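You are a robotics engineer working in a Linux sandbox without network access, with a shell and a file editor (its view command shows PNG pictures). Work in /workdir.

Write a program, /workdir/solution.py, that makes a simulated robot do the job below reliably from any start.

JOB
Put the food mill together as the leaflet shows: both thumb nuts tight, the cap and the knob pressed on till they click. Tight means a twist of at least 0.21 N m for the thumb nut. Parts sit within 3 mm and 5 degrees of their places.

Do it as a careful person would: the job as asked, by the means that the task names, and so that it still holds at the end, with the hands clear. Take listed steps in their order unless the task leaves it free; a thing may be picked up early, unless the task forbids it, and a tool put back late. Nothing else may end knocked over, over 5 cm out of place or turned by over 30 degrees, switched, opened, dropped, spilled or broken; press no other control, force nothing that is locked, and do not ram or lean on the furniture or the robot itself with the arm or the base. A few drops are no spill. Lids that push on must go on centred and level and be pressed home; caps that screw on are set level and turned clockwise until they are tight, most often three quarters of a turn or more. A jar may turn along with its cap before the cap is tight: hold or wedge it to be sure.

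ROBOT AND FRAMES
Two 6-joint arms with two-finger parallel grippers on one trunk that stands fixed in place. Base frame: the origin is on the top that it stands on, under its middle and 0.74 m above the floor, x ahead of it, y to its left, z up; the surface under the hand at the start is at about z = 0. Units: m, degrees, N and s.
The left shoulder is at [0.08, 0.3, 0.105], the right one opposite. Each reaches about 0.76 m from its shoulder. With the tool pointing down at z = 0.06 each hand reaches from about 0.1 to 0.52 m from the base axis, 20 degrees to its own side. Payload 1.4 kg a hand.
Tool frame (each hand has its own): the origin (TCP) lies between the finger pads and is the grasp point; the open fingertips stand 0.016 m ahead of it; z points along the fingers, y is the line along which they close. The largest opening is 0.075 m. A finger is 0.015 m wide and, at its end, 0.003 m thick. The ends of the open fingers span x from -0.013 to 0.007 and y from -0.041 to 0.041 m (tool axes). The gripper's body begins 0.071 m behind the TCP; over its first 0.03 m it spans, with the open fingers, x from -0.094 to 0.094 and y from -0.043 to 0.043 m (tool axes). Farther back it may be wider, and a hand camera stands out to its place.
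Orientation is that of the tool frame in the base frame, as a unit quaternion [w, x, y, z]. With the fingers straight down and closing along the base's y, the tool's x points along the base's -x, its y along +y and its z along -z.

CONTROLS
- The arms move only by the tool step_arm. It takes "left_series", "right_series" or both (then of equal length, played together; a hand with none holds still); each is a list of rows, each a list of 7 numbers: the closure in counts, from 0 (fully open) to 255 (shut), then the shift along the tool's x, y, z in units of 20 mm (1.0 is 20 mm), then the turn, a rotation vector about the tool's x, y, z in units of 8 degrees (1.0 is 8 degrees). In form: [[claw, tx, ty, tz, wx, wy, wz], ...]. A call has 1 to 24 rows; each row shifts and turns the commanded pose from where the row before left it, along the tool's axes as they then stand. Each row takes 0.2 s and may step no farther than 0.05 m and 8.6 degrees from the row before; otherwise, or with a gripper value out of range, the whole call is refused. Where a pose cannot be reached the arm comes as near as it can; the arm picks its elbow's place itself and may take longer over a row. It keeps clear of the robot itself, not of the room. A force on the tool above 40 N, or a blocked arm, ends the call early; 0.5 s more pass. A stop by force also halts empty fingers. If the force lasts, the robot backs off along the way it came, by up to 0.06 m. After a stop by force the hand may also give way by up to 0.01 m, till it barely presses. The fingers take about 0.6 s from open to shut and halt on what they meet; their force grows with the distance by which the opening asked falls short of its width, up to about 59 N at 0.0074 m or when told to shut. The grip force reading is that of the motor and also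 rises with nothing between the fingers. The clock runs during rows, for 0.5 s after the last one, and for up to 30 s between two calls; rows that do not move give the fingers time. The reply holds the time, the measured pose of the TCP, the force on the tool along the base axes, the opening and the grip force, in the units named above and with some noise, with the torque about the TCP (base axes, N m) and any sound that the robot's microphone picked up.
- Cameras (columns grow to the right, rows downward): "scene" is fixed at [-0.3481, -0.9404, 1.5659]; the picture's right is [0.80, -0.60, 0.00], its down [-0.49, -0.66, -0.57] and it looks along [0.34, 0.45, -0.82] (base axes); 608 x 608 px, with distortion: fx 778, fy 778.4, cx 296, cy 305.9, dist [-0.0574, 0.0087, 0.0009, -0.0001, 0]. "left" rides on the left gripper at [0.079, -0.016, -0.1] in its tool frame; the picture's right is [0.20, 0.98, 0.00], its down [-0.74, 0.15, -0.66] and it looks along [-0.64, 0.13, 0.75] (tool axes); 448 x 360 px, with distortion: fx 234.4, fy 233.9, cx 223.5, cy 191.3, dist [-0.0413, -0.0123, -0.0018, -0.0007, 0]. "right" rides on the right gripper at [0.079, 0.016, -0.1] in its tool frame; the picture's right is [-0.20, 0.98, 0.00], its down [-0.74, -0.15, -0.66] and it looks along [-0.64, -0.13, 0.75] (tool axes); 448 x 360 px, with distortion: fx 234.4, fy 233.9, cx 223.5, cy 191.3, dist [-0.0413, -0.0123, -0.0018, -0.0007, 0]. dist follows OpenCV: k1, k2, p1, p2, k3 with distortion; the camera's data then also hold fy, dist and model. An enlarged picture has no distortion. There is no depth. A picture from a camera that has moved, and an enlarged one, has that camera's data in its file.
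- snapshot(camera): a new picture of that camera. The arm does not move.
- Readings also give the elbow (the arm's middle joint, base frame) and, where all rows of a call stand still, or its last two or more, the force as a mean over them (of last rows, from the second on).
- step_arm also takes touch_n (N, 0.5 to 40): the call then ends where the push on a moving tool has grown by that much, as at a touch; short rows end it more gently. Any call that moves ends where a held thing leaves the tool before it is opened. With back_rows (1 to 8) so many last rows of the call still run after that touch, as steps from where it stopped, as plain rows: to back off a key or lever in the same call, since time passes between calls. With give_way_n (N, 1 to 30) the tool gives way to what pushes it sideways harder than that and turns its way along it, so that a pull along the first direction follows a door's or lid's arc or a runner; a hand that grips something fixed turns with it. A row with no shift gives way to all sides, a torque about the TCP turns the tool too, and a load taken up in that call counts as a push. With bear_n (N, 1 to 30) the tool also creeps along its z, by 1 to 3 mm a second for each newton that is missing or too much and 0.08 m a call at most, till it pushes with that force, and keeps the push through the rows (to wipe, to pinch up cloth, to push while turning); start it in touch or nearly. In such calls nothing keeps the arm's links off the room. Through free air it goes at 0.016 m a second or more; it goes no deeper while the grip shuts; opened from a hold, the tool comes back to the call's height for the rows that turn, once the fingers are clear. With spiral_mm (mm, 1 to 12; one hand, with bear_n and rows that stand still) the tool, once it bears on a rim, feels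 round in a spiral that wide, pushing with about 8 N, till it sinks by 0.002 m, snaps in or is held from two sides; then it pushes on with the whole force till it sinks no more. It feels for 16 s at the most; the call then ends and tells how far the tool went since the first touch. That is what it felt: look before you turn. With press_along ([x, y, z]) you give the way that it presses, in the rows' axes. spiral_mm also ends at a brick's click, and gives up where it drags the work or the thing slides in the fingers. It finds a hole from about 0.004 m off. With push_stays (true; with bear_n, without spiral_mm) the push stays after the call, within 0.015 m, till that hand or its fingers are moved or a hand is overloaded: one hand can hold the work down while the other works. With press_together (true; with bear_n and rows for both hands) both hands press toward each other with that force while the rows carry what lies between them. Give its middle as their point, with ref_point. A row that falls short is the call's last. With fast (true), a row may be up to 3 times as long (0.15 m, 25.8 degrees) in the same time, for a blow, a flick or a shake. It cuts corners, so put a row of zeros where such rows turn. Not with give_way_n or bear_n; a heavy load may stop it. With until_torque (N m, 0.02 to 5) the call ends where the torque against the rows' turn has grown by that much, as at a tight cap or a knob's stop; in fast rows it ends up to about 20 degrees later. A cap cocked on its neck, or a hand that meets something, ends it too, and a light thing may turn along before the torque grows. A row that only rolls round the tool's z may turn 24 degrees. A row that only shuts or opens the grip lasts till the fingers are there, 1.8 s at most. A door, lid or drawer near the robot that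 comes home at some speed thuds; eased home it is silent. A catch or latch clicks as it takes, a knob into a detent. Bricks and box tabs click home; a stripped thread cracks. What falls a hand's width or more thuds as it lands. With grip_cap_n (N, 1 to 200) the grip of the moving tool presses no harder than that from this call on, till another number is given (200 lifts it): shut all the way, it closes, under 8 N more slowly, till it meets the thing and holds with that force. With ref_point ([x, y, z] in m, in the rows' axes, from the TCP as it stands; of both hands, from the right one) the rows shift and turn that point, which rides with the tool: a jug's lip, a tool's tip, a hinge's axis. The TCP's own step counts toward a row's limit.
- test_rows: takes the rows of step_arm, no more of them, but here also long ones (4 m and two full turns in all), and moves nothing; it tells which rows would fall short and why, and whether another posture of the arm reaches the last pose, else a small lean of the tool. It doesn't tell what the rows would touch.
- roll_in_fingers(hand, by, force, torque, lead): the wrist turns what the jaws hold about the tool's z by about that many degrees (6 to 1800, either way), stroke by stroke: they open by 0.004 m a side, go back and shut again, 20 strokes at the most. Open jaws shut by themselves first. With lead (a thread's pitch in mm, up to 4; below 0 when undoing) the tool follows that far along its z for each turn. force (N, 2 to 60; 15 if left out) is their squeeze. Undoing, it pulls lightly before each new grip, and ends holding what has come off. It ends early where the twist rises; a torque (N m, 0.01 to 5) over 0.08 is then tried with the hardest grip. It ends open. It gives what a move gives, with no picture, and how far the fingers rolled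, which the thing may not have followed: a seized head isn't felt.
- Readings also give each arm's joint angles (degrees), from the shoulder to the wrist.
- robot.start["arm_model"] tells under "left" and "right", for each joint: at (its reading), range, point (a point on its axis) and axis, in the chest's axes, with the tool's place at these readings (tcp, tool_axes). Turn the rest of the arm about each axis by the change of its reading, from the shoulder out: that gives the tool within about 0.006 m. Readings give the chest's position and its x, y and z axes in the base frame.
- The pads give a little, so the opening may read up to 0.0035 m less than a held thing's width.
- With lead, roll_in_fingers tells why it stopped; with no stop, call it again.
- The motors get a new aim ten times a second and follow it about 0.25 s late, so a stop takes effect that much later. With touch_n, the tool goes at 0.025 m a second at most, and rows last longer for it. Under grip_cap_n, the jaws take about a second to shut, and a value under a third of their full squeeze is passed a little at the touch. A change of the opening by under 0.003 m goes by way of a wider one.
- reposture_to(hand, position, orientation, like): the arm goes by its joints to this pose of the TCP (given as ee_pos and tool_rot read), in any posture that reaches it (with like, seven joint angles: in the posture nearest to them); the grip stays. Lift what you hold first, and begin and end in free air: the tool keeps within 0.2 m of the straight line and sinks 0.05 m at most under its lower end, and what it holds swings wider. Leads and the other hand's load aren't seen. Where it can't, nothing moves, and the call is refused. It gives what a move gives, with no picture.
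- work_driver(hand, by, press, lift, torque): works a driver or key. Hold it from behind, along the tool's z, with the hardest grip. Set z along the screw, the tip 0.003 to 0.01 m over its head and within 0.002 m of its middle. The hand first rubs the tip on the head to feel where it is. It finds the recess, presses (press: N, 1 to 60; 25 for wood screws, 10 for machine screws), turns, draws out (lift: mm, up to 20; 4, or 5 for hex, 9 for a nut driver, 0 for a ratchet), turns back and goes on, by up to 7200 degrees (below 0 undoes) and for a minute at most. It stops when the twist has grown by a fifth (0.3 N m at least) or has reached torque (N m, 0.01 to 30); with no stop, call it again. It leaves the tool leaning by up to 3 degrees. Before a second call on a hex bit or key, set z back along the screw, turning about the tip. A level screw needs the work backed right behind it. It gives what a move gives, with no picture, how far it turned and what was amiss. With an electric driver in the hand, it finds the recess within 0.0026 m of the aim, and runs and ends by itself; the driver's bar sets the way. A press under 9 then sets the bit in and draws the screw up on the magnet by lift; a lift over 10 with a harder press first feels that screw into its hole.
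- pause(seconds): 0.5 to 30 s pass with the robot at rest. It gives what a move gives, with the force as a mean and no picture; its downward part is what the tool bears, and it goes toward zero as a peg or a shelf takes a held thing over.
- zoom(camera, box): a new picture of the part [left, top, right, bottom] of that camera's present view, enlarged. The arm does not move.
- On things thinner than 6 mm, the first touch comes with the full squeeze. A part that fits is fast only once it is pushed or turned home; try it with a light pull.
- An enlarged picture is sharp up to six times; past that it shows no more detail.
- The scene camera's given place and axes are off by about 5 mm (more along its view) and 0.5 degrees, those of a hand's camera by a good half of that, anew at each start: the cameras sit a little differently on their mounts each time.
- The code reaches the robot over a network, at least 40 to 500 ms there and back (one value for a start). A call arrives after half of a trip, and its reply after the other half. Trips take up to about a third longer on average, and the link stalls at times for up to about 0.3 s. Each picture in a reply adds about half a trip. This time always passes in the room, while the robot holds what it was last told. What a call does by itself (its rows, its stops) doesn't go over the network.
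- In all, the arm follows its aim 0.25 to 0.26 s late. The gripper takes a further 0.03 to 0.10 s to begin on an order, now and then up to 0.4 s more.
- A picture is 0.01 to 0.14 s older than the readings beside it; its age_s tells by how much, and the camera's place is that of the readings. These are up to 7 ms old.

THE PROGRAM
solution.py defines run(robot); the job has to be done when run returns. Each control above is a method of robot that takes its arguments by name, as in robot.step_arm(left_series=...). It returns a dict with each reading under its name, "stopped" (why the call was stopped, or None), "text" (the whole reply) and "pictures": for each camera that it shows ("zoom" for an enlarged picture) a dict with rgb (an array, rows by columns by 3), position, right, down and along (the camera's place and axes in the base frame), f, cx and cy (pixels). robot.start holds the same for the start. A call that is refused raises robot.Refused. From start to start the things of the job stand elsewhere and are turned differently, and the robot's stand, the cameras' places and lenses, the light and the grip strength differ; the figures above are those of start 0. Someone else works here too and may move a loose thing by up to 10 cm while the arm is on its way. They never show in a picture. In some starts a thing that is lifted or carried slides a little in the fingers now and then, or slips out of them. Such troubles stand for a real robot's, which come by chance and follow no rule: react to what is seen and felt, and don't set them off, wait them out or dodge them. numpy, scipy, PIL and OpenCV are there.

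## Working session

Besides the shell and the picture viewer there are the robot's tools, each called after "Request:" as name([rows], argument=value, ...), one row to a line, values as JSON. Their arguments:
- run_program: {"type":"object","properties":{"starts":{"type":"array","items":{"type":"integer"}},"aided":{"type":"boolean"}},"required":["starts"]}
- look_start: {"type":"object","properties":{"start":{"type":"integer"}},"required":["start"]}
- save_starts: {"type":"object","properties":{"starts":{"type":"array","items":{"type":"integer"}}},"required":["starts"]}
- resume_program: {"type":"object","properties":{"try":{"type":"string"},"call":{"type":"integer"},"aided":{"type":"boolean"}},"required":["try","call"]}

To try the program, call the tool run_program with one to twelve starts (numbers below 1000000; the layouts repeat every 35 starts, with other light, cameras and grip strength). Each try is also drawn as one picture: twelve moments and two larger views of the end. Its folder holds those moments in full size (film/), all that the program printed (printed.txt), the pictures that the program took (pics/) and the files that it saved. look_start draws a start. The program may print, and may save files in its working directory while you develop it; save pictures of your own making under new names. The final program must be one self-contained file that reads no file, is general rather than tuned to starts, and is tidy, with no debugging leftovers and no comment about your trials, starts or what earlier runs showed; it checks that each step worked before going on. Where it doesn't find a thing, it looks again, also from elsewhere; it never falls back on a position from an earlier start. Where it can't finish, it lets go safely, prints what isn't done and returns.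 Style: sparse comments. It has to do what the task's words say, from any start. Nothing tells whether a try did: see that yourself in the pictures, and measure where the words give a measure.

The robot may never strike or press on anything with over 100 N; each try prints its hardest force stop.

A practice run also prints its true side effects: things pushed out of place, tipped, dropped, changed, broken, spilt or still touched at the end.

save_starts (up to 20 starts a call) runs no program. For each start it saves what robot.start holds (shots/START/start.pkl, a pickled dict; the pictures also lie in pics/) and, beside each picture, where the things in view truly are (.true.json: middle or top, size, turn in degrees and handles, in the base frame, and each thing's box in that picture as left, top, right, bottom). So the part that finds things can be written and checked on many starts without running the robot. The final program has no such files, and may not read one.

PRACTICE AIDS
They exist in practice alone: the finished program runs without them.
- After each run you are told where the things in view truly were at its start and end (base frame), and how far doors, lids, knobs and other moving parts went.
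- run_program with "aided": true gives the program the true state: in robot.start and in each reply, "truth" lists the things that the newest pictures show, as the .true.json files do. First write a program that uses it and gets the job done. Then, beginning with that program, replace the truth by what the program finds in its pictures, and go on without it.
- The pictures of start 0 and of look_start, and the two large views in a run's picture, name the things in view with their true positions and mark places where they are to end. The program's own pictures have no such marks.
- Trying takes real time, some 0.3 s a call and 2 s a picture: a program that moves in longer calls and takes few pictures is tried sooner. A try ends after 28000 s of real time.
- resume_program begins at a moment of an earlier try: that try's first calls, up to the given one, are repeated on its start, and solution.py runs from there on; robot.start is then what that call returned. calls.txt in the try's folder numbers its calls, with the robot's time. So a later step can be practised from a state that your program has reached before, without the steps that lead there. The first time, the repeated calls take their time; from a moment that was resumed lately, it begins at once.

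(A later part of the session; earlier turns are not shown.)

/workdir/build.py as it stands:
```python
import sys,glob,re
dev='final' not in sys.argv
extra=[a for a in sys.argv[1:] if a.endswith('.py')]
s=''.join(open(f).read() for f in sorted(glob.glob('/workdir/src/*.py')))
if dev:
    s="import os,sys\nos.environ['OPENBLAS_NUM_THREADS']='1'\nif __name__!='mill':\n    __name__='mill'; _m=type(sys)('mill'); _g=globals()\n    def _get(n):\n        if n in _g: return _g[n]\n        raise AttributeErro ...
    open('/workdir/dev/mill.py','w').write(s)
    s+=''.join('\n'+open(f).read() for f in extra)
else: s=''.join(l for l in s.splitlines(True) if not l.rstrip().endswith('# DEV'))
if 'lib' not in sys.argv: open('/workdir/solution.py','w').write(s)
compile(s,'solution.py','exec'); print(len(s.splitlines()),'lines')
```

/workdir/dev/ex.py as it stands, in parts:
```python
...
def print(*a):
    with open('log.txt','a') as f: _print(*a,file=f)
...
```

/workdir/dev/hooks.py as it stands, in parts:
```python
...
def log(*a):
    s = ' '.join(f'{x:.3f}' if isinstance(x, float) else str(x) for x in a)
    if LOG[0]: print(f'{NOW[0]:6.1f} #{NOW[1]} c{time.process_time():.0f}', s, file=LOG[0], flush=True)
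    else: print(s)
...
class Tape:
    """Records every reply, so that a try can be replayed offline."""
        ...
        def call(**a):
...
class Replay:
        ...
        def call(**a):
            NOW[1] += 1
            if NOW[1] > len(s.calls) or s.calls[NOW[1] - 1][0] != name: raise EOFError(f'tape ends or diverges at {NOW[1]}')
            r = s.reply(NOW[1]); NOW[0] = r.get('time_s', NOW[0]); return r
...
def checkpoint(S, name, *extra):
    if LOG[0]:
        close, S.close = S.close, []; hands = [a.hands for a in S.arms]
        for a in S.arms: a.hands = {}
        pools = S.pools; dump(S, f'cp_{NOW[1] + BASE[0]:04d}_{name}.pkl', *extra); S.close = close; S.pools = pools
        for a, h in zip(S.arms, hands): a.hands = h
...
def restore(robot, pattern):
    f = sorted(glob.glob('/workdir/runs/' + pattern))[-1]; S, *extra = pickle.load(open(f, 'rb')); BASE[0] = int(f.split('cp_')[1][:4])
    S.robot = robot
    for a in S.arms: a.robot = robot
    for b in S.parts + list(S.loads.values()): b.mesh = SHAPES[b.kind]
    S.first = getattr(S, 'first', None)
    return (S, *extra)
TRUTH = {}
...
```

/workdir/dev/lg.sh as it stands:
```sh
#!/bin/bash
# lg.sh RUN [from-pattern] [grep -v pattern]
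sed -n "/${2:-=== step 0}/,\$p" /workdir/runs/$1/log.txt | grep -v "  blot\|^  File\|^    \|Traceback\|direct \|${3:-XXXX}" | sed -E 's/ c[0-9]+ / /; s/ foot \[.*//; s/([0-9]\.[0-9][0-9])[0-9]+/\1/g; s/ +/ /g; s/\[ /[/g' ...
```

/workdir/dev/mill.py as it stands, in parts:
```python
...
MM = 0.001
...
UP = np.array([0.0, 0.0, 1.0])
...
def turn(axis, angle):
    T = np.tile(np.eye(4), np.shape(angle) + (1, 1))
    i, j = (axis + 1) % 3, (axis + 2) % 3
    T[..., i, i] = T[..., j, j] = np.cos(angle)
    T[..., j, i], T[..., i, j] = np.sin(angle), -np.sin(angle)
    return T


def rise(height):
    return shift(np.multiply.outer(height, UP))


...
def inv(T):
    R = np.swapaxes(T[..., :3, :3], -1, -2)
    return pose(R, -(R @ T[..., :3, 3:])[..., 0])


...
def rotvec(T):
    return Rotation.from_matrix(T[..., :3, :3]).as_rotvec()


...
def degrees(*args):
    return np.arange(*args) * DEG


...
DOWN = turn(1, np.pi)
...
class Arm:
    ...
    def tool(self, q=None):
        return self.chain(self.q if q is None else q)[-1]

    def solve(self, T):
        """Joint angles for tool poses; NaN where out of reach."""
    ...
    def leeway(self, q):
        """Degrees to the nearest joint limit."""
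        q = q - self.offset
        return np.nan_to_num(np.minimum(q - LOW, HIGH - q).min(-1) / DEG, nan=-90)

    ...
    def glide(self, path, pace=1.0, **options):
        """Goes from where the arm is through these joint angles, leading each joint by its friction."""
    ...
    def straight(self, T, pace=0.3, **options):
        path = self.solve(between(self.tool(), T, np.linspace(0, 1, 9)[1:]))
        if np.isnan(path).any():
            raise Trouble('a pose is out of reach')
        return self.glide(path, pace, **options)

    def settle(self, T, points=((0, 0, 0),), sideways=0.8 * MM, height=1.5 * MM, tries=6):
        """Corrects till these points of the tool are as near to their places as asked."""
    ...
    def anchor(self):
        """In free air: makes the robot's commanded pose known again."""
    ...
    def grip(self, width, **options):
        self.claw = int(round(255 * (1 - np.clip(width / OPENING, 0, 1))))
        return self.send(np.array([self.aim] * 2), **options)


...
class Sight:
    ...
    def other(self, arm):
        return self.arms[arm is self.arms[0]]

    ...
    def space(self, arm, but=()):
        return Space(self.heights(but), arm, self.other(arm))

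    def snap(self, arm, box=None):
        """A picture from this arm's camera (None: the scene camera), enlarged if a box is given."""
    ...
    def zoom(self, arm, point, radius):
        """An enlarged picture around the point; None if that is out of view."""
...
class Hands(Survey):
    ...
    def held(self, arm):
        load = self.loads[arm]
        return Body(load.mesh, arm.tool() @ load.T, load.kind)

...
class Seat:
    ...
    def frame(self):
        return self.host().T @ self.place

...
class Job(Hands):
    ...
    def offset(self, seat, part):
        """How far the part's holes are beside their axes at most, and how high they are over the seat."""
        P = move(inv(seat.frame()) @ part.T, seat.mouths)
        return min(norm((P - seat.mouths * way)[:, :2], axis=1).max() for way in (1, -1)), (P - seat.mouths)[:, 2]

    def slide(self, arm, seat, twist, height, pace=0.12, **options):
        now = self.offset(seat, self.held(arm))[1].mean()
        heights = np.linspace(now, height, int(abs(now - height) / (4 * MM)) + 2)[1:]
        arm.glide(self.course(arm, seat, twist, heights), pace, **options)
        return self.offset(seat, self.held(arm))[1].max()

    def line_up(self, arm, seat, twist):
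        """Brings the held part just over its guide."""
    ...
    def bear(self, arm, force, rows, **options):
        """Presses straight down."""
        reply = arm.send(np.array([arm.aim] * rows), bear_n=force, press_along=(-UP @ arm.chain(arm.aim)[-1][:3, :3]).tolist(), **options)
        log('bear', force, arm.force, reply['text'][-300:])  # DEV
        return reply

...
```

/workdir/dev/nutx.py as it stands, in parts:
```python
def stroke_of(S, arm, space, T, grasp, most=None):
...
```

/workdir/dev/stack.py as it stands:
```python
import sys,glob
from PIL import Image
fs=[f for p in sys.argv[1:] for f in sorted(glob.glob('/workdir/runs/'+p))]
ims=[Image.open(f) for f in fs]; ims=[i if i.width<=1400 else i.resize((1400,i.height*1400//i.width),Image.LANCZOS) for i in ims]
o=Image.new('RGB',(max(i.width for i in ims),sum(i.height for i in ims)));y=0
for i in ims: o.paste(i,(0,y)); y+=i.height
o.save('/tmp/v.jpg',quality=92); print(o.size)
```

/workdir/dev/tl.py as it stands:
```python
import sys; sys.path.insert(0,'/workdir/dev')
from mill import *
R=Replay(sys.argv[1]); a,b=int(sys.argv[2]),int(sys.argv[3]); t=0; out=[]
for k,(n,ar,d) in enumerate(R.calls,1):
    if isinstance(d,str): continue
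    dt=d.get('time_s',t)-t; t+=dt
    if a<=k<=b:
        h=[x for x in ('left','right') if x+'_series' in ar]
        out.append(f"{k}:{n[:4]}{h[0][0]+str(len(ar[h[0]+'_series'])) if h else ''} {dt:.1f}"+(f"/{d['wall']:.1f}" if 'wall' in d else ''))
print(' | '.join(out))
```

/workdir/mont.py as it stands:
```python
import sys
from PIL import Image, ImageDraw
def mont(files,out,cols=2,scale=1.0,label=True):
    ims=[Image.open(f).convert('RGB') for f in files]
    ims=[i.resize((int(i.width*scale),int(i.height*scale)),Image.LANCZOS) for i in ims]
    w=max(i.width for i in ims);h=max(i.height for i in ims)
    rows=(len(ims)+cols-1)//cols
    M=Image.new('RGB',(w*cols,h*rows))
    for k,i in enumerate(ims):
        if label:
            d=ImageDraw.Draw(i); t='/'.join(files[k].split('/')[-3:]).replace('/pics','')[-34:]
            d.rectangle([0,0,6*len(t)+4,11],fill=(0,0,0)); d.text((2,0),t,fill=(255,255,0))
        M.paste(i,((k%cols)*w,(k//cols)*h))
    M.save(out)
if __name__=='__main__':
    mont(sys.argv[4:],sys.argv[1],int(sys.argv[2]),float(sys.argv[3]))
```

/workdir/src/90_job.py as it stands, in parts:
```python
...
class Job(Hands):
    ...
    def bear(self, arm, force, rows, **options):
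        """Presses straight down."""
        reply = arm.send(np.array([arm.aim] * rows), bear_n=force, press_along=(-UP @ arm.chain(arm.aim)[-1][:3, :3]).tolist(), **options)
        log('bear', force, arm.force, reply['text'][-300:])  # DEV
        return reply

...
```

View /tmp/v.jpg

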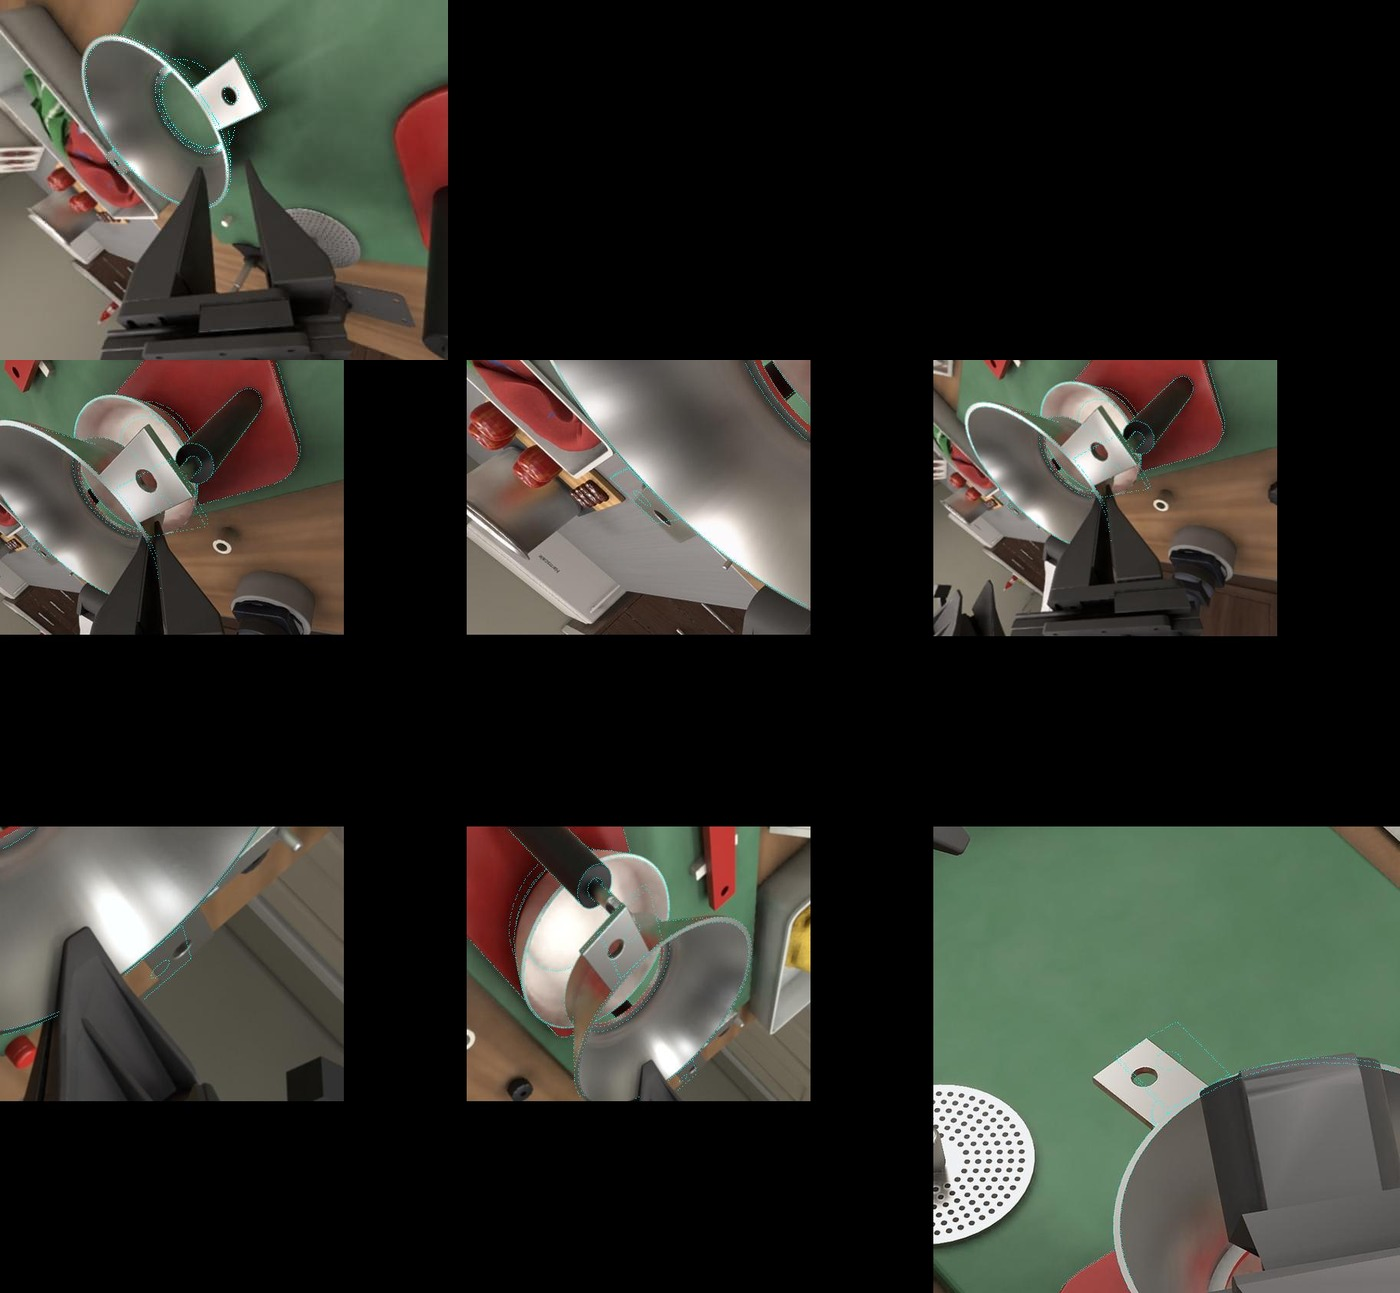

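```bash
cd /workdir && sed -i "s/log('bear', force, arm.force, reply\['text'\]\[-300:\])/log('bear', force, arm.force, [l[:90] for l in reply['text'].splitlines() if 'went since' in l or not l.startswith(('left', 'right', 'chest', 'time', 'stopped'))])/" src/90_job.py; W=135 dev/lg.sh 013_start19 "=== step 0" "settled\|at grasp\|measure.*\[., ., .\]\|^chest\|^right\|^left\|^stopped\|^the right" | head -90
```

```text
 167.9 #102 === step 0 sieve
 209.1 #113 inspect sieve 0.66 [0.13 -0.02 0.02] [-3.47 2.57 -0.62] 11.97
 209.1 #113 plan sieve 1.47 right True pitch 0.00 [-0. 0. 0.02] None
 216.0 #117 pregrasp sieve 0.78 [3.16 1.18 1.87]
 220.7 #121 gripped 11.60 [0.57 0.10 0.75]
 222.7 #123 measure sieve [1] 0.91 0.00 moved [0.27 0.02 -0.37] [-0.13 -0.35 0.10]
 242.4 #135 line up 1.46 [3.53]
 247.6 #142 line up 1.04 [3.04]
 253.2 #145 entered -7.38 1.29 [0.3 -1.3 1.2]
 255.0 #146 slid -2.00 2.91 1.01 [0.5 1. 5.9]
 259.2 #151 seated? sieve 0.87 0.26 [3.76] 0.40
 259.2 #151 NOT SEATED
 259.2 #151 TRUE sieve [257. -262. 42.] yaw 147.0 tilt 0 z [0.03, 0.05] mill
 259.2 #151 === step 1 paddle
 274.6 #162 inspect paddle 0.80 [0.13 0.12 0.05] [-1.43 0.35 -0.60] 18.73
 274.6 #162 plan paddle 2.14 right True pitch 0.00 [-0. -0. 0.05] None
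 290.1 #169 pregrasp paddle 0.61 [4.42 0.95 0.22]
 294.9 #173 gripped 11.80 [-0.19 0.42 -1.22]
 296.9 #175 measure paddle [1] 0.70 0.00 moved [-1.61 0.26 3.58] [0.17 0.51 0.08]
 315.7 #187 line up 0.88 [3.61]
 319.4 #193 line up 0.27 [2.26]
 323.7 #194 entered -8.56 0.52 [0.8 0.3 -0.2]
 325.7 #195 slid -2.00 -0.36 0.19 [0.9 0.4 1.9]
 329.1 #201 seated? paddle 0.87 0.17 [0.20] 0.34
 329.1 #201 TRUE paddle [257. -262. 77.] yaw 177.0 tilt 0 z [0.03, 0.12] mill
 329.1 #201 === step 2 crank
 347.7 #211 inspect crank 0.74 [0.39 -0.64 0.04] [-2.43 -2.32 2.41] 1.87
 347.7 #211 plan crank 2.88 right True pitch 10.00 [0.02 0. 0.01] None
 355.0 #214 pregrasp crank 0.48 [0.98 2.68 0.34]
 361.9 #219 gripped 23.10 [-1.33 -0.03 -2.41]
 364.1 #221 measure crank [1] 0.86 0.00 moved [2.01 0.23 0.22] [-0.19 0.01 0.14]
 379.3 #232 line up 1.27 [3.41]
 384.6 #239 line up 0.73 [2.23]
 388.4 #240 entered -8.25 1.71 [0.1 -0.3 0. ]
 390.2 #241 slid -2.00 -0.94 1.10 [2.1 0.1 1.4]
 393.6 #246 seated? crank 0.34 1.30 [0.82] 2.12
 393.6 #246 NOT SEATED
 393.6 #246 TRUE crank [258. -222. 106.] yaw 88.0 tilt 18 z [0.07, 0.13] mill
 393.6 #246 === step 3 cap
 410.5 #257 inspect cap 0.60 [0.10 -0.52 0.01] [-0.60 1.48 3.03] 1.53
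 410.5 #257 plan cap 2.71 right True pitch 7.50 [-0.00 0. 0.02 ] None
 417.8 #260 pregrasp cap 0.80 [1.17 0.32 0.87 ]
 425.6 #266 gripped 20.70 [0.16 -1.29 1.18]
 427.8 #268 measure cap [1] 0.92 0.00 moved [0.20 -1.31 -0.43 ] [-0.11 0.75 0.08]
 445.3 #279 line up 1.75 [2.62]
 449.6 #284 line up 1.20 [1.46]
 455.4 #287 entered -6.50 0.79 [1.4 0.5 1.4]
 460.0 #288 bear 8 [-0.1 1. 9.5] 50.6
heard: snap
 460.0 #288 pressed (np.float64(0.00), array([0.00]))
 464.6 #289 bear 14 [-0.7 1.4 15.3] rasp_force: 51.3
 464.6 #289 pressed (np.float64(0.00), array([0.00]))
 469.2 #290 bear 20 [-0.1 0.1 22. ] grasp_force: 50.8
 469.2 #290 pressed (np.float64(0.00), array([-0.]))
 473.8 #291 bear 26 [-2.2 0.8 27.3] rasp_force: 51.2
 473.8 #291 pressed (np.float64(0.00), array([-0.00]))
 478.4 #292 bear 30 [-3.9 1.2 32. ] asp_force: 50.8
 478.4 #292 pressed (np.float64(0.00), array([-0.00]))
 484.4 #298 seated? cap 0.91 0.55 [3.21] 12.92
 484.4 #298 NOT SEATED
 484.4 #298 TRUE cap [255. -250. 122.] yaw -140.0 tilt 15 z [0.11, 0.13] mill
 484.4 #298 === step 4 knob
 501.8 #309 inspect knob 0.87 [0.29 -0.65 0.04 ] [0.57 0.66 1.67] 0.85
 501.8 #309 plan knob 2.45 right True pitch 7.50 [-0.00 0. 0.03] None
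 509.1 #312 pregrasp knob 0.75 [0.62 0.66 -0.23]
 513.8 #315 gripped 28.00 [0.02 0.11 -1.03]
 515.8 #317 measure knob [1] 0.86 0.00 moved [-0.35 -0.51 -0.10] [0.15 -0.08 0.07]
 531.9 #328 line up 0.90 [2.60]
 535.6 #333 line up 0.74 [2.86]
 539.1 #334 entered -6.56 0.87 [1.4 1.9 0.2]
 543.7 #335 bear 8 [1. 0.8 9. ] asp_force: 51.1
 543.7 #335 pressed (np.float64(0.00), array([-0.01]))
 548.3 #336 bear 14 [-0.4 3.5 12. ] asp_force: 50.9
 548.3 #336 pressed (np.float64(0.01), array([-0.02]))
 552.9 #337 bear 20 [-1.5 1.7 20.9] asp_force: 51.2
 552.9 #337 pressed (np.float64(0.01), array([-0.05]))
 557.5 #338 bear 26 [-3.5 -0.7 27.7] asp_force: 50.8
 557.5 #338 pressed (np.float64(0.01), array([-0.05]))
 562.0 #339 bear 30 [-3. -0.1 31.7] asp_force: 51.2
 562.0 #339 pressed (np.float64(0.01), array([-0.05]))
 572.1 #346 seated? knob 0.32 15.36 [-37.32] 5.57
 572.1 #346 NOT SEATED
 572.1 #346 TRUE knob [249. -239. 117.] yaw 115.0 tilt 19 z [0.09, 0.14] mill
```

```bash
cd /workdir && W=135 dev/lg.sh 013_start6 "=== step 0" "settled\|at grasp\|measure.*\[., ., .\]\|^chest\|^right\|^left\|^stopped\|^the right\|pressed\|line up" | head -64; grep "TRUE" runs/013_start{6,19}/log.txt | cut -d' ' -f4- | cut -c1-80
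```

```text
 182.3 #96 === step 0 sieve
 223.4 #105 inspect sieve 0.82 [0.15 0.13 0.02] [-0.28 -1.56 -0.13] 18.06
 223.4 #105 plan sieve 2.11 right True pitch 0.00 [-0. 0. 0.02] None
 237.8 #111 pregrasp sieve 0.50 [-0.62 1.31 0.28]
 244.6 #116 gripped 11.30 [0.52 0.25 0.26]
 246.7 #118 measure sieve [1] 0.91 0.00 moved [-0.45 1.76 4.62] [-0.35 -0.60 -0.35]
 283.4 #143 entered -7.83 0.72 [0.3 -2.1 1.5]
 285.3 #144 slid -2.00 2.89 0.84 [0.6 -0.1 5.6]
 289.1 #149 seated? sieve 0.93 0.60 [4.04] 0.30
 289.1 #149 NOT SEATED
 289.1 #149 TRUE sieve [257. -262. 42.] yaw 98.0 tilt 0 z [0.03, 0.05] mill
 289.1 #149 === step 1 paddle
 307.8 #160 inspect paddle 0.73 [0.11 -0.01 0.04] [-1.89 -1.08 1.39] 0.61
 307.8 #160 plan paddle 2.24 right True pitch 0.00 [0. -0. 0.05] None
 315.9 #165 pregrasp paddle 0.74 [-1.00 0.43 0.57]
 321.7 #169 gripped 12.10 [-0.24 -0.80 -0.27]
 323.9 #171 measure paddle [1] 0.80 0.00 moved [-1.02 -0.09 0.47] [0.42 0.00 -0.23]
 357.0 #193 entered -7.55 0.43 [0.3 -1. 0. ]
 359.1 #194 slid -2.00 -0.29 0.04 [1.8 -0.1 3.5]
 362.9 #200 seated? paddle 0.90 0.69 [0.10] 0.12
 362.9 #200 TRUE paddle [257. -261. 77.] yaw 0.0 tilt 0 z [0.03, 0.12] mill
 362.9 #200 === step 2 bush
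 386.0 #210 inspect bush 0.81 [0.17 -0.64 0.03] [0.01 2.13 0.99] 1.21
 386.0 #210 plan bush 1.44 right True pitch 0.00 [-0. 0. 0.01] None
 393.7 #213 pregrasp bush 0.79 [1.12 0.74 1.05]
 402.7 #219 gripped 22.70 [0.20 0.39 -1.50]
 404.8 #221 measure bush [1] 0.94 0.00 moved [1.03 0.35 1.36] [0.23 -1.03 0.01]
 439.9 #246 entered -7.00 0.12 [0.8 0.2 0.1]
 443.2 #247 slid 9.49 10.31 0.54 [0.2 0.1 1.1]
 445.4 #248 slid -2.00 -0.15 0.38 [0.1 -1. 2.1]
 449.1 #253 seated? bush 0.95 0.89 [-0.48] 0.58
 449.1 #253 TRUE bush [257. -261. 72.] yaw -83.0 tilt 0 z [0.05, 0.08] mill
 449.1 #253 === step 3 crank
 467.0 #262 inspect crank 0.76 [0.39 -0.63 0.04] [-1.48 0.68 1.72] 2.00
 467.0 #262 plan crank 3.03 right True pitch 10.00 [0.02 0. 0.01] None
 475.0 #265 pregrasp crank 0.59 [-0.83 0.36 0.40]
 482.7 #269 gripped 23.10 [0.53 0.72 0.02]
 485.2 #271 measure crank [1] 0.88 0.00 moved [0.42 1.36 0.41] [-0.73 -0.42 -0.32]
 510.8 #286 entered -7.11 0.69 [1.2 1.2 0.5]
 512.7 #287 slid -2.00 -1.01 0.45 [1.5 0.7 0.6]
 516.5 #292 seated? crank 0.44 3.32 [0.04] 4.15
 516.5 #292 TRUE crank [258. -223. 106.] yaw 90.0 tilt 18 z [0.07, 0.13] mill
 516.5 #292 === step 4 cap
 531.1 #300 inspect cap 0.88 [0.35 -0.69 0.01] [-4.46 3.5 4.22] 0.65
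 531.1 #300 plan cap 2.99 right True pitch 15.00 [-0.00 0. 0.02 ] None
 539.4 #303 pregrasp cap 0.80 [5.17 1.72 0.26]
 545.9 #307 gripped 20.60 [-1.09 -0.08 0.71]
 548.1 #309 measure cap [1] 1.00 0.00 moved [-0.00 -0.20 -0.10] [-0.15 0.72 0.04]
 576.4 #326 entered -4.37 0.97 [-0.5 0.6 0.6]
 581.2 #327 bear 8 [-0.4 0.8 10.6] 53.0
heard: snap
 586.0 #328 bear 14 [-1.1 -0.8 15.6] rasp_force: 52.9
 590.7 #329 bear 20 [-4.2 -1.1 20.4] rasp_force: 53.1
 595.5 #330 bear 26 [-4.3 -0.1 27.4] rasp_force: 53.0
 600.3 #331 bear 30 [-6.6 -0.4 32. ] rasp_force: 53.0
 607.0 #337 seated? cap 0.50 12.15 [-4.64] 5.07
 607.0 #337 NOT SEATED
 607.0 #337 TRUE cap [255. -250. 122.] yaw -161.0 tilt 15 z [0.11, 0.13] mill
 607.0 #337 === step 5 knob
 626.3 #348 inspect knob 0.53 [0.28 -0.71 0.02] [-0.06 1.35 -0.27 ] 1.73
 626.3 #348 plan knob 2.40 right True pitch 15.00 [-0.00 0. 0.03] None
 631.9 #351 pregrasp knob 0.50 [0.87 0.21 1.04]
 641.2 #357 gripped 28.10 [0.75 -0.73 3.25]
 643.4 #359 measure knob [1] 0.73 0.00 moved [-0.78 1.60 3.74] [0.57 2.50 -0.18]
c85 TRUE sieve [ 257. -262.   42.] yaw 98.0 tilt 0 z [0.03, 0.054] mill foot [ 2
c94 TRUE paddle [ 257. -261.   77.] yaw 0.0 tilt 0 z [0.033, 0.121] mill foot [ 
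c102 TRUE bush [ 257. -261.   72.] yaw -83.0 tilt 0 z [0.058, 0.086] mill foot [
c109 TRUE crank [ 258. -223.  106.] yaw 90.0 tilt 18 z [0.078, 0.134] mill foot 
c116 TRUE cap [ 255. -250.  122.] yaw -161.0 tilt 15 z [0.111, 0.134] mill foot 
c123 TRUE knob [ -31. -141.   15.] yaw -7.0 tilt 94 z [-0.007, 0.036] mill foot 
c85 TRUE sieve [ 257. -262.   42.] yaw 147.0 tilt 0 z [0.03, 0.054] mill foot [ 
c95 TRUE paddle [ 257. -262.   77.] yaw 177.0 tilt 0 z [0.033, 0.121] mill foot 
c102 TRUE crank [ 258. -222.  106.] yaw 88.0 tilt 18 z [0.077, 0.134] mill foot 
c110 TRUE cap [ 255. -250.  122.] yaw -140.0 tilt 15 z [0.11, 0.133] mill foot [
c117 TRUE knob [ 249. -239.  117.] yaw 115.0 tilt 19 z [0.092, 0.142] mill foot 
```

```bash
cd /workdir
ls runs/013_start3/cp* runs/013_start5/cp* runs/013_start2/cp*; tail -3 runs/013_start3/calls.txt | cut -c1-150; sed -n 123,127p runs/013_start3/calls.txt | cut -c1-150
cat > dev/run_n.py <<'EOF'
def brief(r): return [l[:140] for l in r['text'].splitlines() if 'went since' in l or 'rolled' in l or not l.startswith(('left', 'right', 'chest', 'time'))]
def run(robot):
    robot = Tape(robot)
    try:
        S, arm, seat, twist = restore(robot, '013_start3/cp_*_hover_nut.pkl')
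        S.snap(None)
        def nut(): return max(TRUTH['nut'], key=lambda t: t['centre'][2])
        def show(tag, r=None):
            t = nut(); f = TRUTH['mill foot'][0]
            log(tag, 'h', float(S.offset(seat, S.held(arm))[1].max() / MM), 'F', arm.force, 'M', arm.moment, 'w', arm.width / MM, 'nut', t['centre'], t['yaw'], t['tilt'], t['foot_top_z'], 'foot', f['centre'][:2], f['yaw'], brief(r) if r else '')
        part = S.held(arm); true_off = np.array(nut()['centre']) - [0.257, -0.364, 0.136 + 0.009]
        part.T[:3, 3] = seat.frame()[:3, 3] + true_off; S.loads[arm].T = inv(arm.tool()) @ part.T
        S.slide(arm, seat, twist, seat.travel + 4 * MM, 0.2)
        S.line_up(arm, seat, twist); show('lined')
        for goal in np.arange(seat.travel - 2 * MM, -4 * MM, -3 * MM):
            h = S.slide(arm, seat, twist, goal, 0.08); show(f'down {goal / MM:.0f}')
            if h > goal + 2.5 * MM: break
        checkpoint(S, 'touch', arm, seat, twist)
        r = S.bear(arm, 6, 2, spiral_mm=3); show('spiral', r)
        S.zoom(None, S.held(arm).middle, 0.03); S.zoom(S.other(arm), S.held(arm).middle, 0.03)
        checkpoint(S, 'spiralled', arm, seat, twist)
        yaw = rotvec(twist)[2]; grasp = inv(S.loads[arm].T)
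        for piece in range(8):
            h = S.offset(seat, S.held(arm))[1].max()
            ys = yaw - degrees(7.5, 31, 7.5)
            q = arm.solve(seat.frame() @ rise(h - 2.5 * MM) @ turn(2, ys) @ grasp)
            if not (arm.leeway(q) > 0.5).all(): break
            r = arm.glide(q, 0.5); yaw = ys[-1]; show('turned', r)
        checkpoint(S, 'turned', arm, seat, turn(2, yaw))
        S.zoom(None, S.held(arm).middle, 0.03); S.zoom(S.other(arm), S.held(arm).middle, 0.03)
        h = S.offset(seat, S.held(arm))[1].max()
        S.slide(arm, seat, turn(2, yaw), h + 5 * MM); show('pulled')
    except Exception:
        import traceback; log(traceback.format_exc()); print('FAILED')
EOF
python3 build.py dev/nutx.py dev/run_n.py
```

```text
runs/013_start2/cp_0094_step0.pkl
runs/013_start2/cp_0124_hover_nut.pkl
runs/013_start2/cp_0137_nut_on.pkl
runs/013_start3/cp_0099_step0.pkl
runs/013_start3/cp_0125_hover_nut.pkl
runs/013_start5/cp_0104_step0.pkl
runs/013_start5/cp_0126_hover_tube.pkl
runs/013_start5/cp_0145_step1.pkl
runs/013_start5/cp_0175_hover_tube.pkl
runs/013_start5/cp_0195_step2.pkl
runs/013_start5/cp_0225_hover_bridge.pkl
139 252.2 s zoom
140 252.4 s zoom
141 252.5 s zoom
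123 240.1 s zoom
124 240.2 s zoom
125 242.7 s step_arm
126 242.8 s zoom
127 243.0 s zoom
2121 lines
```

Request:
resume_program(try="013_start3", call=125, aided=true)

```text
start 3: the program ran to its end; ended at 295 s after 26 calls; force stops 0; side effects: mill nut is still touched; picture: runs/014_start3/film.png
truly, at the start (base frame, m): catch bowl middle [0.392, -0.507, 0.039], turned -90.0 degrees; spacer tube middle [0.272, -0.447, 0.064], turned -90.0 degrees; spacer tube middle [0.207, -0.447, 0.064], turned -90.0 degrees; mill hopper middle [0.38, 0.023, 0.046], turned -90.0 degrees; sieve disc middle [0.19, -0.065, 0.028], turned -16.0 degrees; mill paddle middle [0.127, 0.095, 0.045], turned 93.0 degrees; thrust bush middle [0.135, -0.536, 0.014], turned -92.0 degrees; mill bridge middle [0.412, -0.262, 0.031], turned -90.0 degrees; mill crank middle [0.393, -0.637, 0.042], turned 0.0 degrees; thumb nut middle [0.178, -0.647, 0.025], turned 160.0 degrees; thumb nut middle [0.267, -0.636, 0.025], turned 82.0 degrees; spindle cap middle [0.244, -0.718, 0.009], turned 168.0 degrees; crank knob middle [0.369, -0.726, 0.021], turned 151.0 degrees; blue tea towel middle [0.407, 0.294, 0.019]; red napkin middle [0.353, 0.262, 0.035]; linen basket middle [0.427, 0.273, 0.033], turned 0.0 degrees
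truly, at the end (base frame, m): catch bowl middle [0.392, -0.507, 0.039], turned -90.0 degrees; spacer tube middle [0.272, -0.447, 0.064], turned -90.0 degrees; spacer tube middle [0.207, -0.447, 0.064], turned -90.0 degrees; mill hopper middle [0.38, 0.023, 0.046], turned -90.0 degrees; sieve disc middle [0.19, -0.065, 0.028], turned -15.0 degrees; mill paddle middle [0.127, 0.095, 0.045], turned 92.0 degrees; thrust bush middle [0.135, -0.536, 0.014], turned -92.0 degrees; mill bridge middle [0.412, -0.262, 0.031], turned -90.0 degrees; mill crank middle [0.393, -0.637, 0.042], turned 0.0 degrees; thumb nut middle [0.178, -0.647, 0.025], turned 160.0 degrees; thumb nut middle [0.257, -0.364, 0.153], turned 15.0 degrees; spindle cap middle [0.244, -0.718, 0.009], turned 168.0 degrees; crank knob middle [0.369, -0.726, 0.021], turned 151.0 degrees; mill foot middle [0.257, -0.262, 0.085], turned -90.0 degrees; mill board middle [0.322, -0.262, 0.016], turned -90.0 degrees; mill leaflet middle [0.61, -0.134, 0.133], turned -87.0 degrees
```

```bash
cd /workdir; W=260 dev/lg.sh 014_start3 "." "settled\|measure" ; ls runs/014_start3/pics | tail -5; python3 mont.py /tmp/v.jpg 2 1 $(ls runs/014_start3/pics/*.png | tail -4)
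```

```text
 242.9 #5 line up 2.24 [5.98]
 246.7 #10 line up 0.70 [3.03]
 246.7 #10 lined h 21.03 F [-1.1 -0.4 -0.5] M [0.04 0.01 0.03] w 28.20 nut [0.25, -0.36, 0.16] -165.00 2 [0.15, 0.17]
 250.1 #11 down 16 h 18.38 F [-1.5 0.9 1.8] M [0.02 -0.01 0.02] w 28.20 nut [0.25, -0.36, 0.16] -165.00 1 [0.15, 0.17]
 251.9 #12 down 13 h 12.66 F [-0.7 0.2 0.4] M [0. -0.01 -0.03] w 28.20 nut [0.25, -0.36, 0.15] -165.00 0 [0.14, 0.16]
 253.7 #13 down 10 h 10.16 F [1.2 1.6 4.2] M [0.06 0.03 -0.09] w 28.20 nut [0.25, -0.36, 0.15] -165.00 0 [0.14, 0.16]
 255.6 #14 down 7 h 9.86 F [0.8 0.4 6.2] M [0.09 -0.02 -0.01] w 28.20 nut [0.25, -0.36, 0.15] -165.00 0 [0.14, 0.16]
 272.4 #15 bear 6 [-2.1 2.6 7.9] ['the right tool went since the first touch: [-0.00, -0.00, -0.00]']
 272.4 #15 spiral h 9.40 F [-2.1 2.6 7.9] M [-0.1 -0.2 -0.01] w 28.20 nut [0.25, -0.36, 0.15] -165.00 0 [0.14, 0.16]
 276.0 #18 turned h 8.77 F [-3.7 5.1 6.6] M [-0.58 -0.41 0.09] w 28.20 nut [0.25, -0.36, 0.15] 165.00 0 [0.14, 0.16]
 279.2 #19 turned h 8.73 F [0. 5.9 9.9] M [-0.48 0.15 0.05] w 28.20 nut [0.25, -0.36, 0.15] 135.00 0 [0.14, 0.16]
 282.4 #20 turned h 8.39 F [3.6 5. 11.5] M [-0.68 0.23 0.08] w 28.20 nut [0.25, -0.36, 0.15] 105.00 0 [0.14, 0.16]
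 285.7 #21 turned h 8.18 F [1.8 1. 12. ] M [-0.15 -0.03 0.03] w 28.20 nut [0.25, -0.36, 0.15] 76.00 0 [0.14, 0.16]
 289.1 #22 turned h 8.01 F [0.7 1.6 10.3] M [-0.24 0.01 0.06] w 28.20 nut [0.25, -0.36, 0.15] 46.00 0 [0.14, 0.16]
 292.5 #23 turned h 7.71 F [-0.8 -0.3 10.4] M [-0.26 -0.18 0.04] w 28.20 nut [0.25, -0.36, 0.15] 15.00 0 [0.14, 0.16]
 294.9 #26 pulled h 8.06 F [2.3 -0.8 4.4] M [0.01 0.09 0.04] w 28.20 nut [0.25, -0.36, 0.15] 15.00 0 [0.14, 0.16]
173_zoom.png
181_zoom.json
181_zoom.png
182_zoom.json
182_zoom.png
```

```bash
cd /workdir && grep -o "^ *[0-9.]* #[0-9]* c[0-9]* [a-z]* .*nut.*foot" runs/014_start3/log.txt | grep -v measure | sed -E 's/ F .* nut/ nut/' | cut -c1-120; python3 dev/tl.py 014_start3 1 30
```

```text
 246.7 #10 c3 lined h 21.034 nut [0.256, -0.366, 0.165] -165.000 2 [0.155, 0.174] foot
 250.1 #11 c3 down 16 h 18.383 nut [0.257, -0.365, 0.162] -165.000 1 [0.152, 0.171] foot
 251.9 #12 c3 down 13 h 12.667 nut [0.257, -0.365, 0.156] -165.000 0 [0.147, 0.165] foot
 253.7 #13 c3 down 10 h 10.160 nut [0.257, -0.364, 0.153] -165.000 0 [0.144, 0.162] foot
 255.6 #14 c3 down 7 h 9.861 nut [0.257, -0.364, 0.153] -165.000 0 [0.144, 0.162] foot
 272.4 #15 c3 spiral h 9.404 nut [0.257, -0.364, 0.153] -165.000 0 [0.144, 0.162] foot
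 276.0 #18 c3 turned h 8.776 nut [0.257, -0.364, 0.153] 165.000 0 [0.144, 0.162] foot
 279.2 #19 c3 turned h 8.736 nut [0.257, -0.364, 0.153] 135.000 0 [0.144, 0.162] foot
 282.4 #20 c3 turned h 8.393 nut [0.257, -0.364, 0.153] 105.000 0 [0.144, 0.162] foot
 285.7 #21 c3 turned h 8.183 nut [0.257, -0.364, 0.153] 76.000 0 [0.144, 0.162] foot
 289.1 #22 c3 turned h 8.018 nut [0.257, -0.364, 0.153] 46.000 0 [0.144, 0.162] foot
 292.5 #23 c3 turned h 7.717 nut [0.257, -0.364, 0.153] 15.000 0 [0.144, 0.162] foot
 294.9 #26 c3 pulled h 8.060 nut [0.257, -0.364, 0.153] 15.000 0 [0.144, 0.162] foot
1:snap 0.0/2.1 | 2:stepr6 242.9/3.9 | 3:zoom 0.0/1.3 | 4:zoom 0.0/1.2 | 5:zoom 0.0/1.7 | 6:stepr6 2.8/2.9 | 7:stepr2 1.0/1.3 | 8:zoom 0.0/1.2 | 9:zoom 0.0/1.2 | 10:zoom 0.0/1.6 | 11:stepr9 3.4/3.7 | 12:stepr6 1.8/3.5 | 13:stepr6 1.8/4.5 | 14:stepr6 1.9/4.7 | 15:stepr2 16.8/41.0 | 16:zoom 0.0/2.1 | 17:zoom 0.0/1.5 | 18:stepr13 3.6/8.9 | 19:stepr13 3.2/9.0 | 20:stepr13 3.2/9.0 | 21:stepr13 3.3/10.3 | 22:stepr14 3.4/9.2 | 23:stepr14 3.4/9.7 | 24:zoom 0.0/1.9 | 25:zoom 0.0/1.6 | 26:stepr7 2.4/5.0
```

View /tmp/v.jpg

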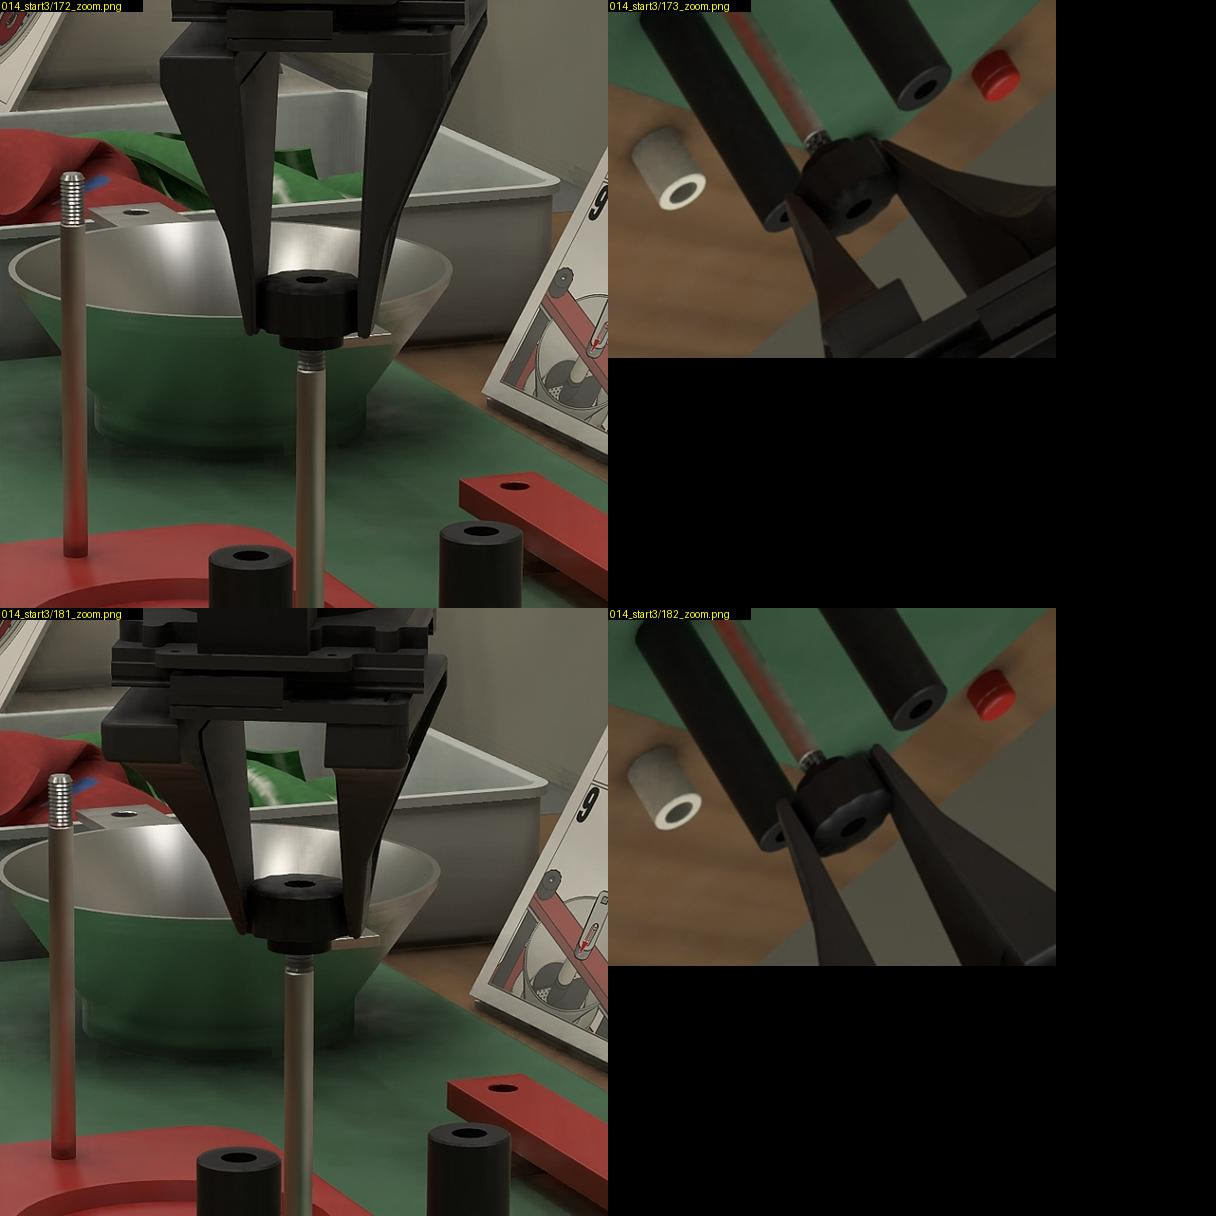

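```bash
cd /workdir && ls runs/014_start3/cp*; tail -2 runs/014_start3/calls.txt; cat > dev/run_n.py <<'EOF'
def brief(r): return [l[:240] for l in r['text'].splitlines() if 'went since' in l or 'rolled' in l or 'allow a turn' in l or not l.startswith(('left', 'right', 'chest', 'time'))]
def run(robot):
    robot = Tape(robot)
    try:
        S, arm, seat, twist = restore(robot, '014_start3/cp_*_turned.pkl')
        S.snap(None)
        def nut(): return max(TRUTH['nut'], key=lambda t: t['centre'][2])
        def show(tag, r=None):
            t = nut(); f = TRUTH['mill foot'][0]
            log(tag, 'tcp', (inv(seat.frame()) @ arm.tool())[:3, 3] / MM, 'F', arm.force, 'M', arm.moment, 'w', arm.width / MM, 'nut', np.array(t['centre']) * 1000, t['yaw'], t['tilt'], 'foot', np.array(f['centre'][:2]) * 1000, f['yaw'], brief(r) if r else '')
        show('begin'); arm.grip(0.044); show('opened'); arm.anchor(); show('anchored')
        T = seat.frame() @ rise(0.026)
        yaws = stroke_of(S, arm, S.space(arm), T, DOWN); log(len(yaws))
        goal = T @ turn(2, yaws[len(yaws) // 2]) @ DOWN
        arm.straight(goal, 0.8); arm.settle(goal); show('ready')
        del S.loads[arm]
        checkpoint(S, 'ready', arm, seat, twist)
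        for k in range(6):
            r = arm.call('roll_in_fingers', hand=arm.name, by=360 if k < 2 else 720, force=15, torque=0.35, lead=1.25); show('rolled', r)
            S.zoom(None, seat.frame()[:3, 3] + 0.01 * UP, 0.03)
            checkpoint(S, f'rolled{k}', arm, seat, twist)
            if 'tight' in r['text'] or 'twist' in r['text'] and k > 1: break
    except Exception:
        import traceback; log(traceback.format_exc()); print('FAILED')
EOF
python3 build.py dev/nutx.py dev/run_n.py
```

```text
runs/014_start3/cp_0139_touch.pkl
runs/014_start3/cp_0142_spiralled.pkl
runs/014_start3/cp_0148_turned.pkl
150 292.8 s zoom
151 294.9 s step_arm
2111 lines
```

Request:
resume_program(try="014_start3", call=148, aided=true)

```text
start 3: the program ran to its end; ended at 728 s after 14 calls; force stops 0; side effects: none; picture: runs/015_start3/film.png
truly, at the start (base frame, m): catch bowl middle [0.392, -0.507, 0.039], turned -90.0 degrees; spacer tube middle [0.272, -0.447, 0.064], turned -90.0 degrees; spacer tube middle [0.207, -0.447, 0.064], turned -90.0 degrees; mill hopper middle [0.38, 0.023, 0.046], turned -90.0 degrees; sieve disc middle [0.19, -0.065, 0.028], turned -16.0 degrees; mill paddle middle [0.127, 0.095, 0.045], turned 93.0 degrees; thrust bush middle [0.135, -0.536, 0.014], turned -92.0 degrees; mill bridge middle [0.412, -0.262, 0.031], turned -90.0 degrees; mill crank middle [0.393, -0.637, 0.042], turned 0.0 degrees; thumb nut middle [0.178, -0.647, 0.025], turned 160.0 degrees; thumb nut middle [0.267, -0.636, 0.025], turned 82.0 degrees; spindle cap middle [0.244, -0.718, 0.009], turned 168.0 degrees; crank knob middle [0.369, -0.726, 0.021], turned 151.0 degrees; blue tea towel middle [0.407, 0.294, 0.019]; red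 napkin middle [0.353, 0.262, 0.035]; linen basket middle [0.427, 0.273, 0.033], turned 0.0 degrees
truly, at the end (base frame, m): catch bowl middle [0.392, -0.507, 0.039], turned -90.0 degrees; spacer tube middle [0.272, -0.447, 0.064], turned -90.0 degrees; spacer tube middle [0.207, -0.447, 0.064], turned -90.0 degrees; mill hopper middle [0.38, 0.023, 0.046], turned -90.0 degrees; sieve disc middle [0.19, -0.065, 0.028], turned -16.0 degrees; thrust bush middle [0.135, -0.536, 0.014], turned -92.0 degrees; mill bridge middle [0.412, -0.262, 0.031], turned -90.0 degrees; mill crank middle [0.392, -0.637, 0.042], turned 0.0 degrees; thumb nut middle [0.178, -0.647, 0.025], turned 160.0 degrees; thumb nut middle [0.255, -0.364, 0.15], turned -176.0 degrees; spindle cap middle [0.244, -0.718, 0.009], turned 168.0 degrees; crank knob middle [0.369, -0.726, 0.021], turned 151.0 degrees; mill foot middle [0.256, -0.262, 0.085], turned -91.0 degrees; mill board middle [0.322, -0.262, 0.016], turned -90.0 degrees; mill leaflet middle [0.61, -0.134, 0.133], turned -87.0 degrees; filter board middle [0.272, -0.21, -0.258], turned -90.0 degrees
```

```bash
cd /workdir; W=520 dev/lg.sh 015_start3 "." "settled\|measure" ; python3 dev/tl.py 015_start3 1 30
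```

```text
 0.0 #1 begin tcp [-3.89 3.88 31.19] F [-0.8 -0.3 10.4] M [-0.26 -0.18 0.04] w 28.20 nut [257. -364. 153.] 16.00 0
 293.8 #2 opened tcp [-4.24 1.16 23.66] F [0. 0.1 0.6] M [0.1 0.04 0.01] w 43.90 nut [257. -364. 153.] 16.00 0
 294.6 #3 anchored tcp [-4.74 0.95 23.85 ] F [-0.2 -0.3 -1.4] M [-0.05 0. -0.03] w 43.90 nut [257. -364. 153.] 16.00 0
 294.6 #3 34
 300.1 #4 ready tcp [0.05 0.65 25.96] F [-1.8 0. -0.7] M [-0.02 0.07 -0.02] w 43.90 nut [257. -364. 153.] 16.00 0
 362.8 #5 rolled tcp [-2.46 4.27 -9.27] F [0.7 -1.7 0.1] M [-0.08 -0.05 0.01] w 74.80 nut [257. -364. 152.] -82.00 0
 438.7 #7 rolled tcp [-2.27 1.75 -15.10] F [0.9 -1.7 0.9] M [-0.04 -0.05 0.02] w 74.90 nut [257. -364. 152.] 47.00 0
 521.4 #9 rolled tcp [-1.39 3.58 -19.68] F [1.2 0.2 0.7] M [-0.04 0.01 0.01] w 74.70 nut [256. -364. 151.] -121.00 0
 587.0 #11 rolled tcp [-2.35 3.80 -29.69] F [0.6 0.4 -0.7] M [-0.01 -0.02 0.01] w 74.80 nut [255. -364. 150.] 63.00 0
 663.1 #13 rolled tcp [0.71 1.68 -35.67] F [2.2 0.1 1.8] M [-0.05 0.05 -0.02] w 74.80 nut [255. -364. 150.] -51.00 0
 727.5 #14 rolled tcp [0.65 -1.79 -34.83 ] F [1.1 -0.1 0.3] M [-0.05 -0.01 0. ] w 74.80 nut [255. -364. 150.] -176.00 0
1:snap 0.0/1.8 | 2:stepr2 293.8/1.5 | 3:repo 0.8/0.9 | 4:stepr23 5.5/3.3 | 5:roll 62.7/50.3 | 6:zoom 0.0/2.3 | 7:roll 75.9/69.6 | 8:zoom 0.0/2.3 | 9:roll 82.7/83.7 | 10:zoom 0.0/2.3 | 11:roll 65.6/56.1 | 12:zoom 0.0/2.2 | 13:roll 76.1/78.7 | 14:roll 64.4/63.4
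```

```bash
cd /workdir && grep "rolled" runs/015_start3/log.txt | sed 's/.* foot//' | cut -c1-400 | head -6; python3 mont.py /tmp/v.jpg 3 0.7 $(ls runs/015_start3/pics/*zoom.png | tail -6)
```

```text
 [ 257. -262.] -90.000 ['fingers rolled: 102.0', 'strokes: 4']
 [ 257. -262.] -90.000 ['fingers rolled: 236.0', 'strokes: 4']
 [ 256. -262.] -90.000 ['fingers rolled: 171.0', 'strokes: 3']
 [ 256. -262.] -91.000 ['fingers rolled: 181.0', 'strokes: 3']
 [ 256. -262.] -91.000 ['fingers rolled: 162.0', 'strokes: 4']
 [ 256. -262.] -91.000 ['fingers rolled: 161.0', 'strokes: 3']
```

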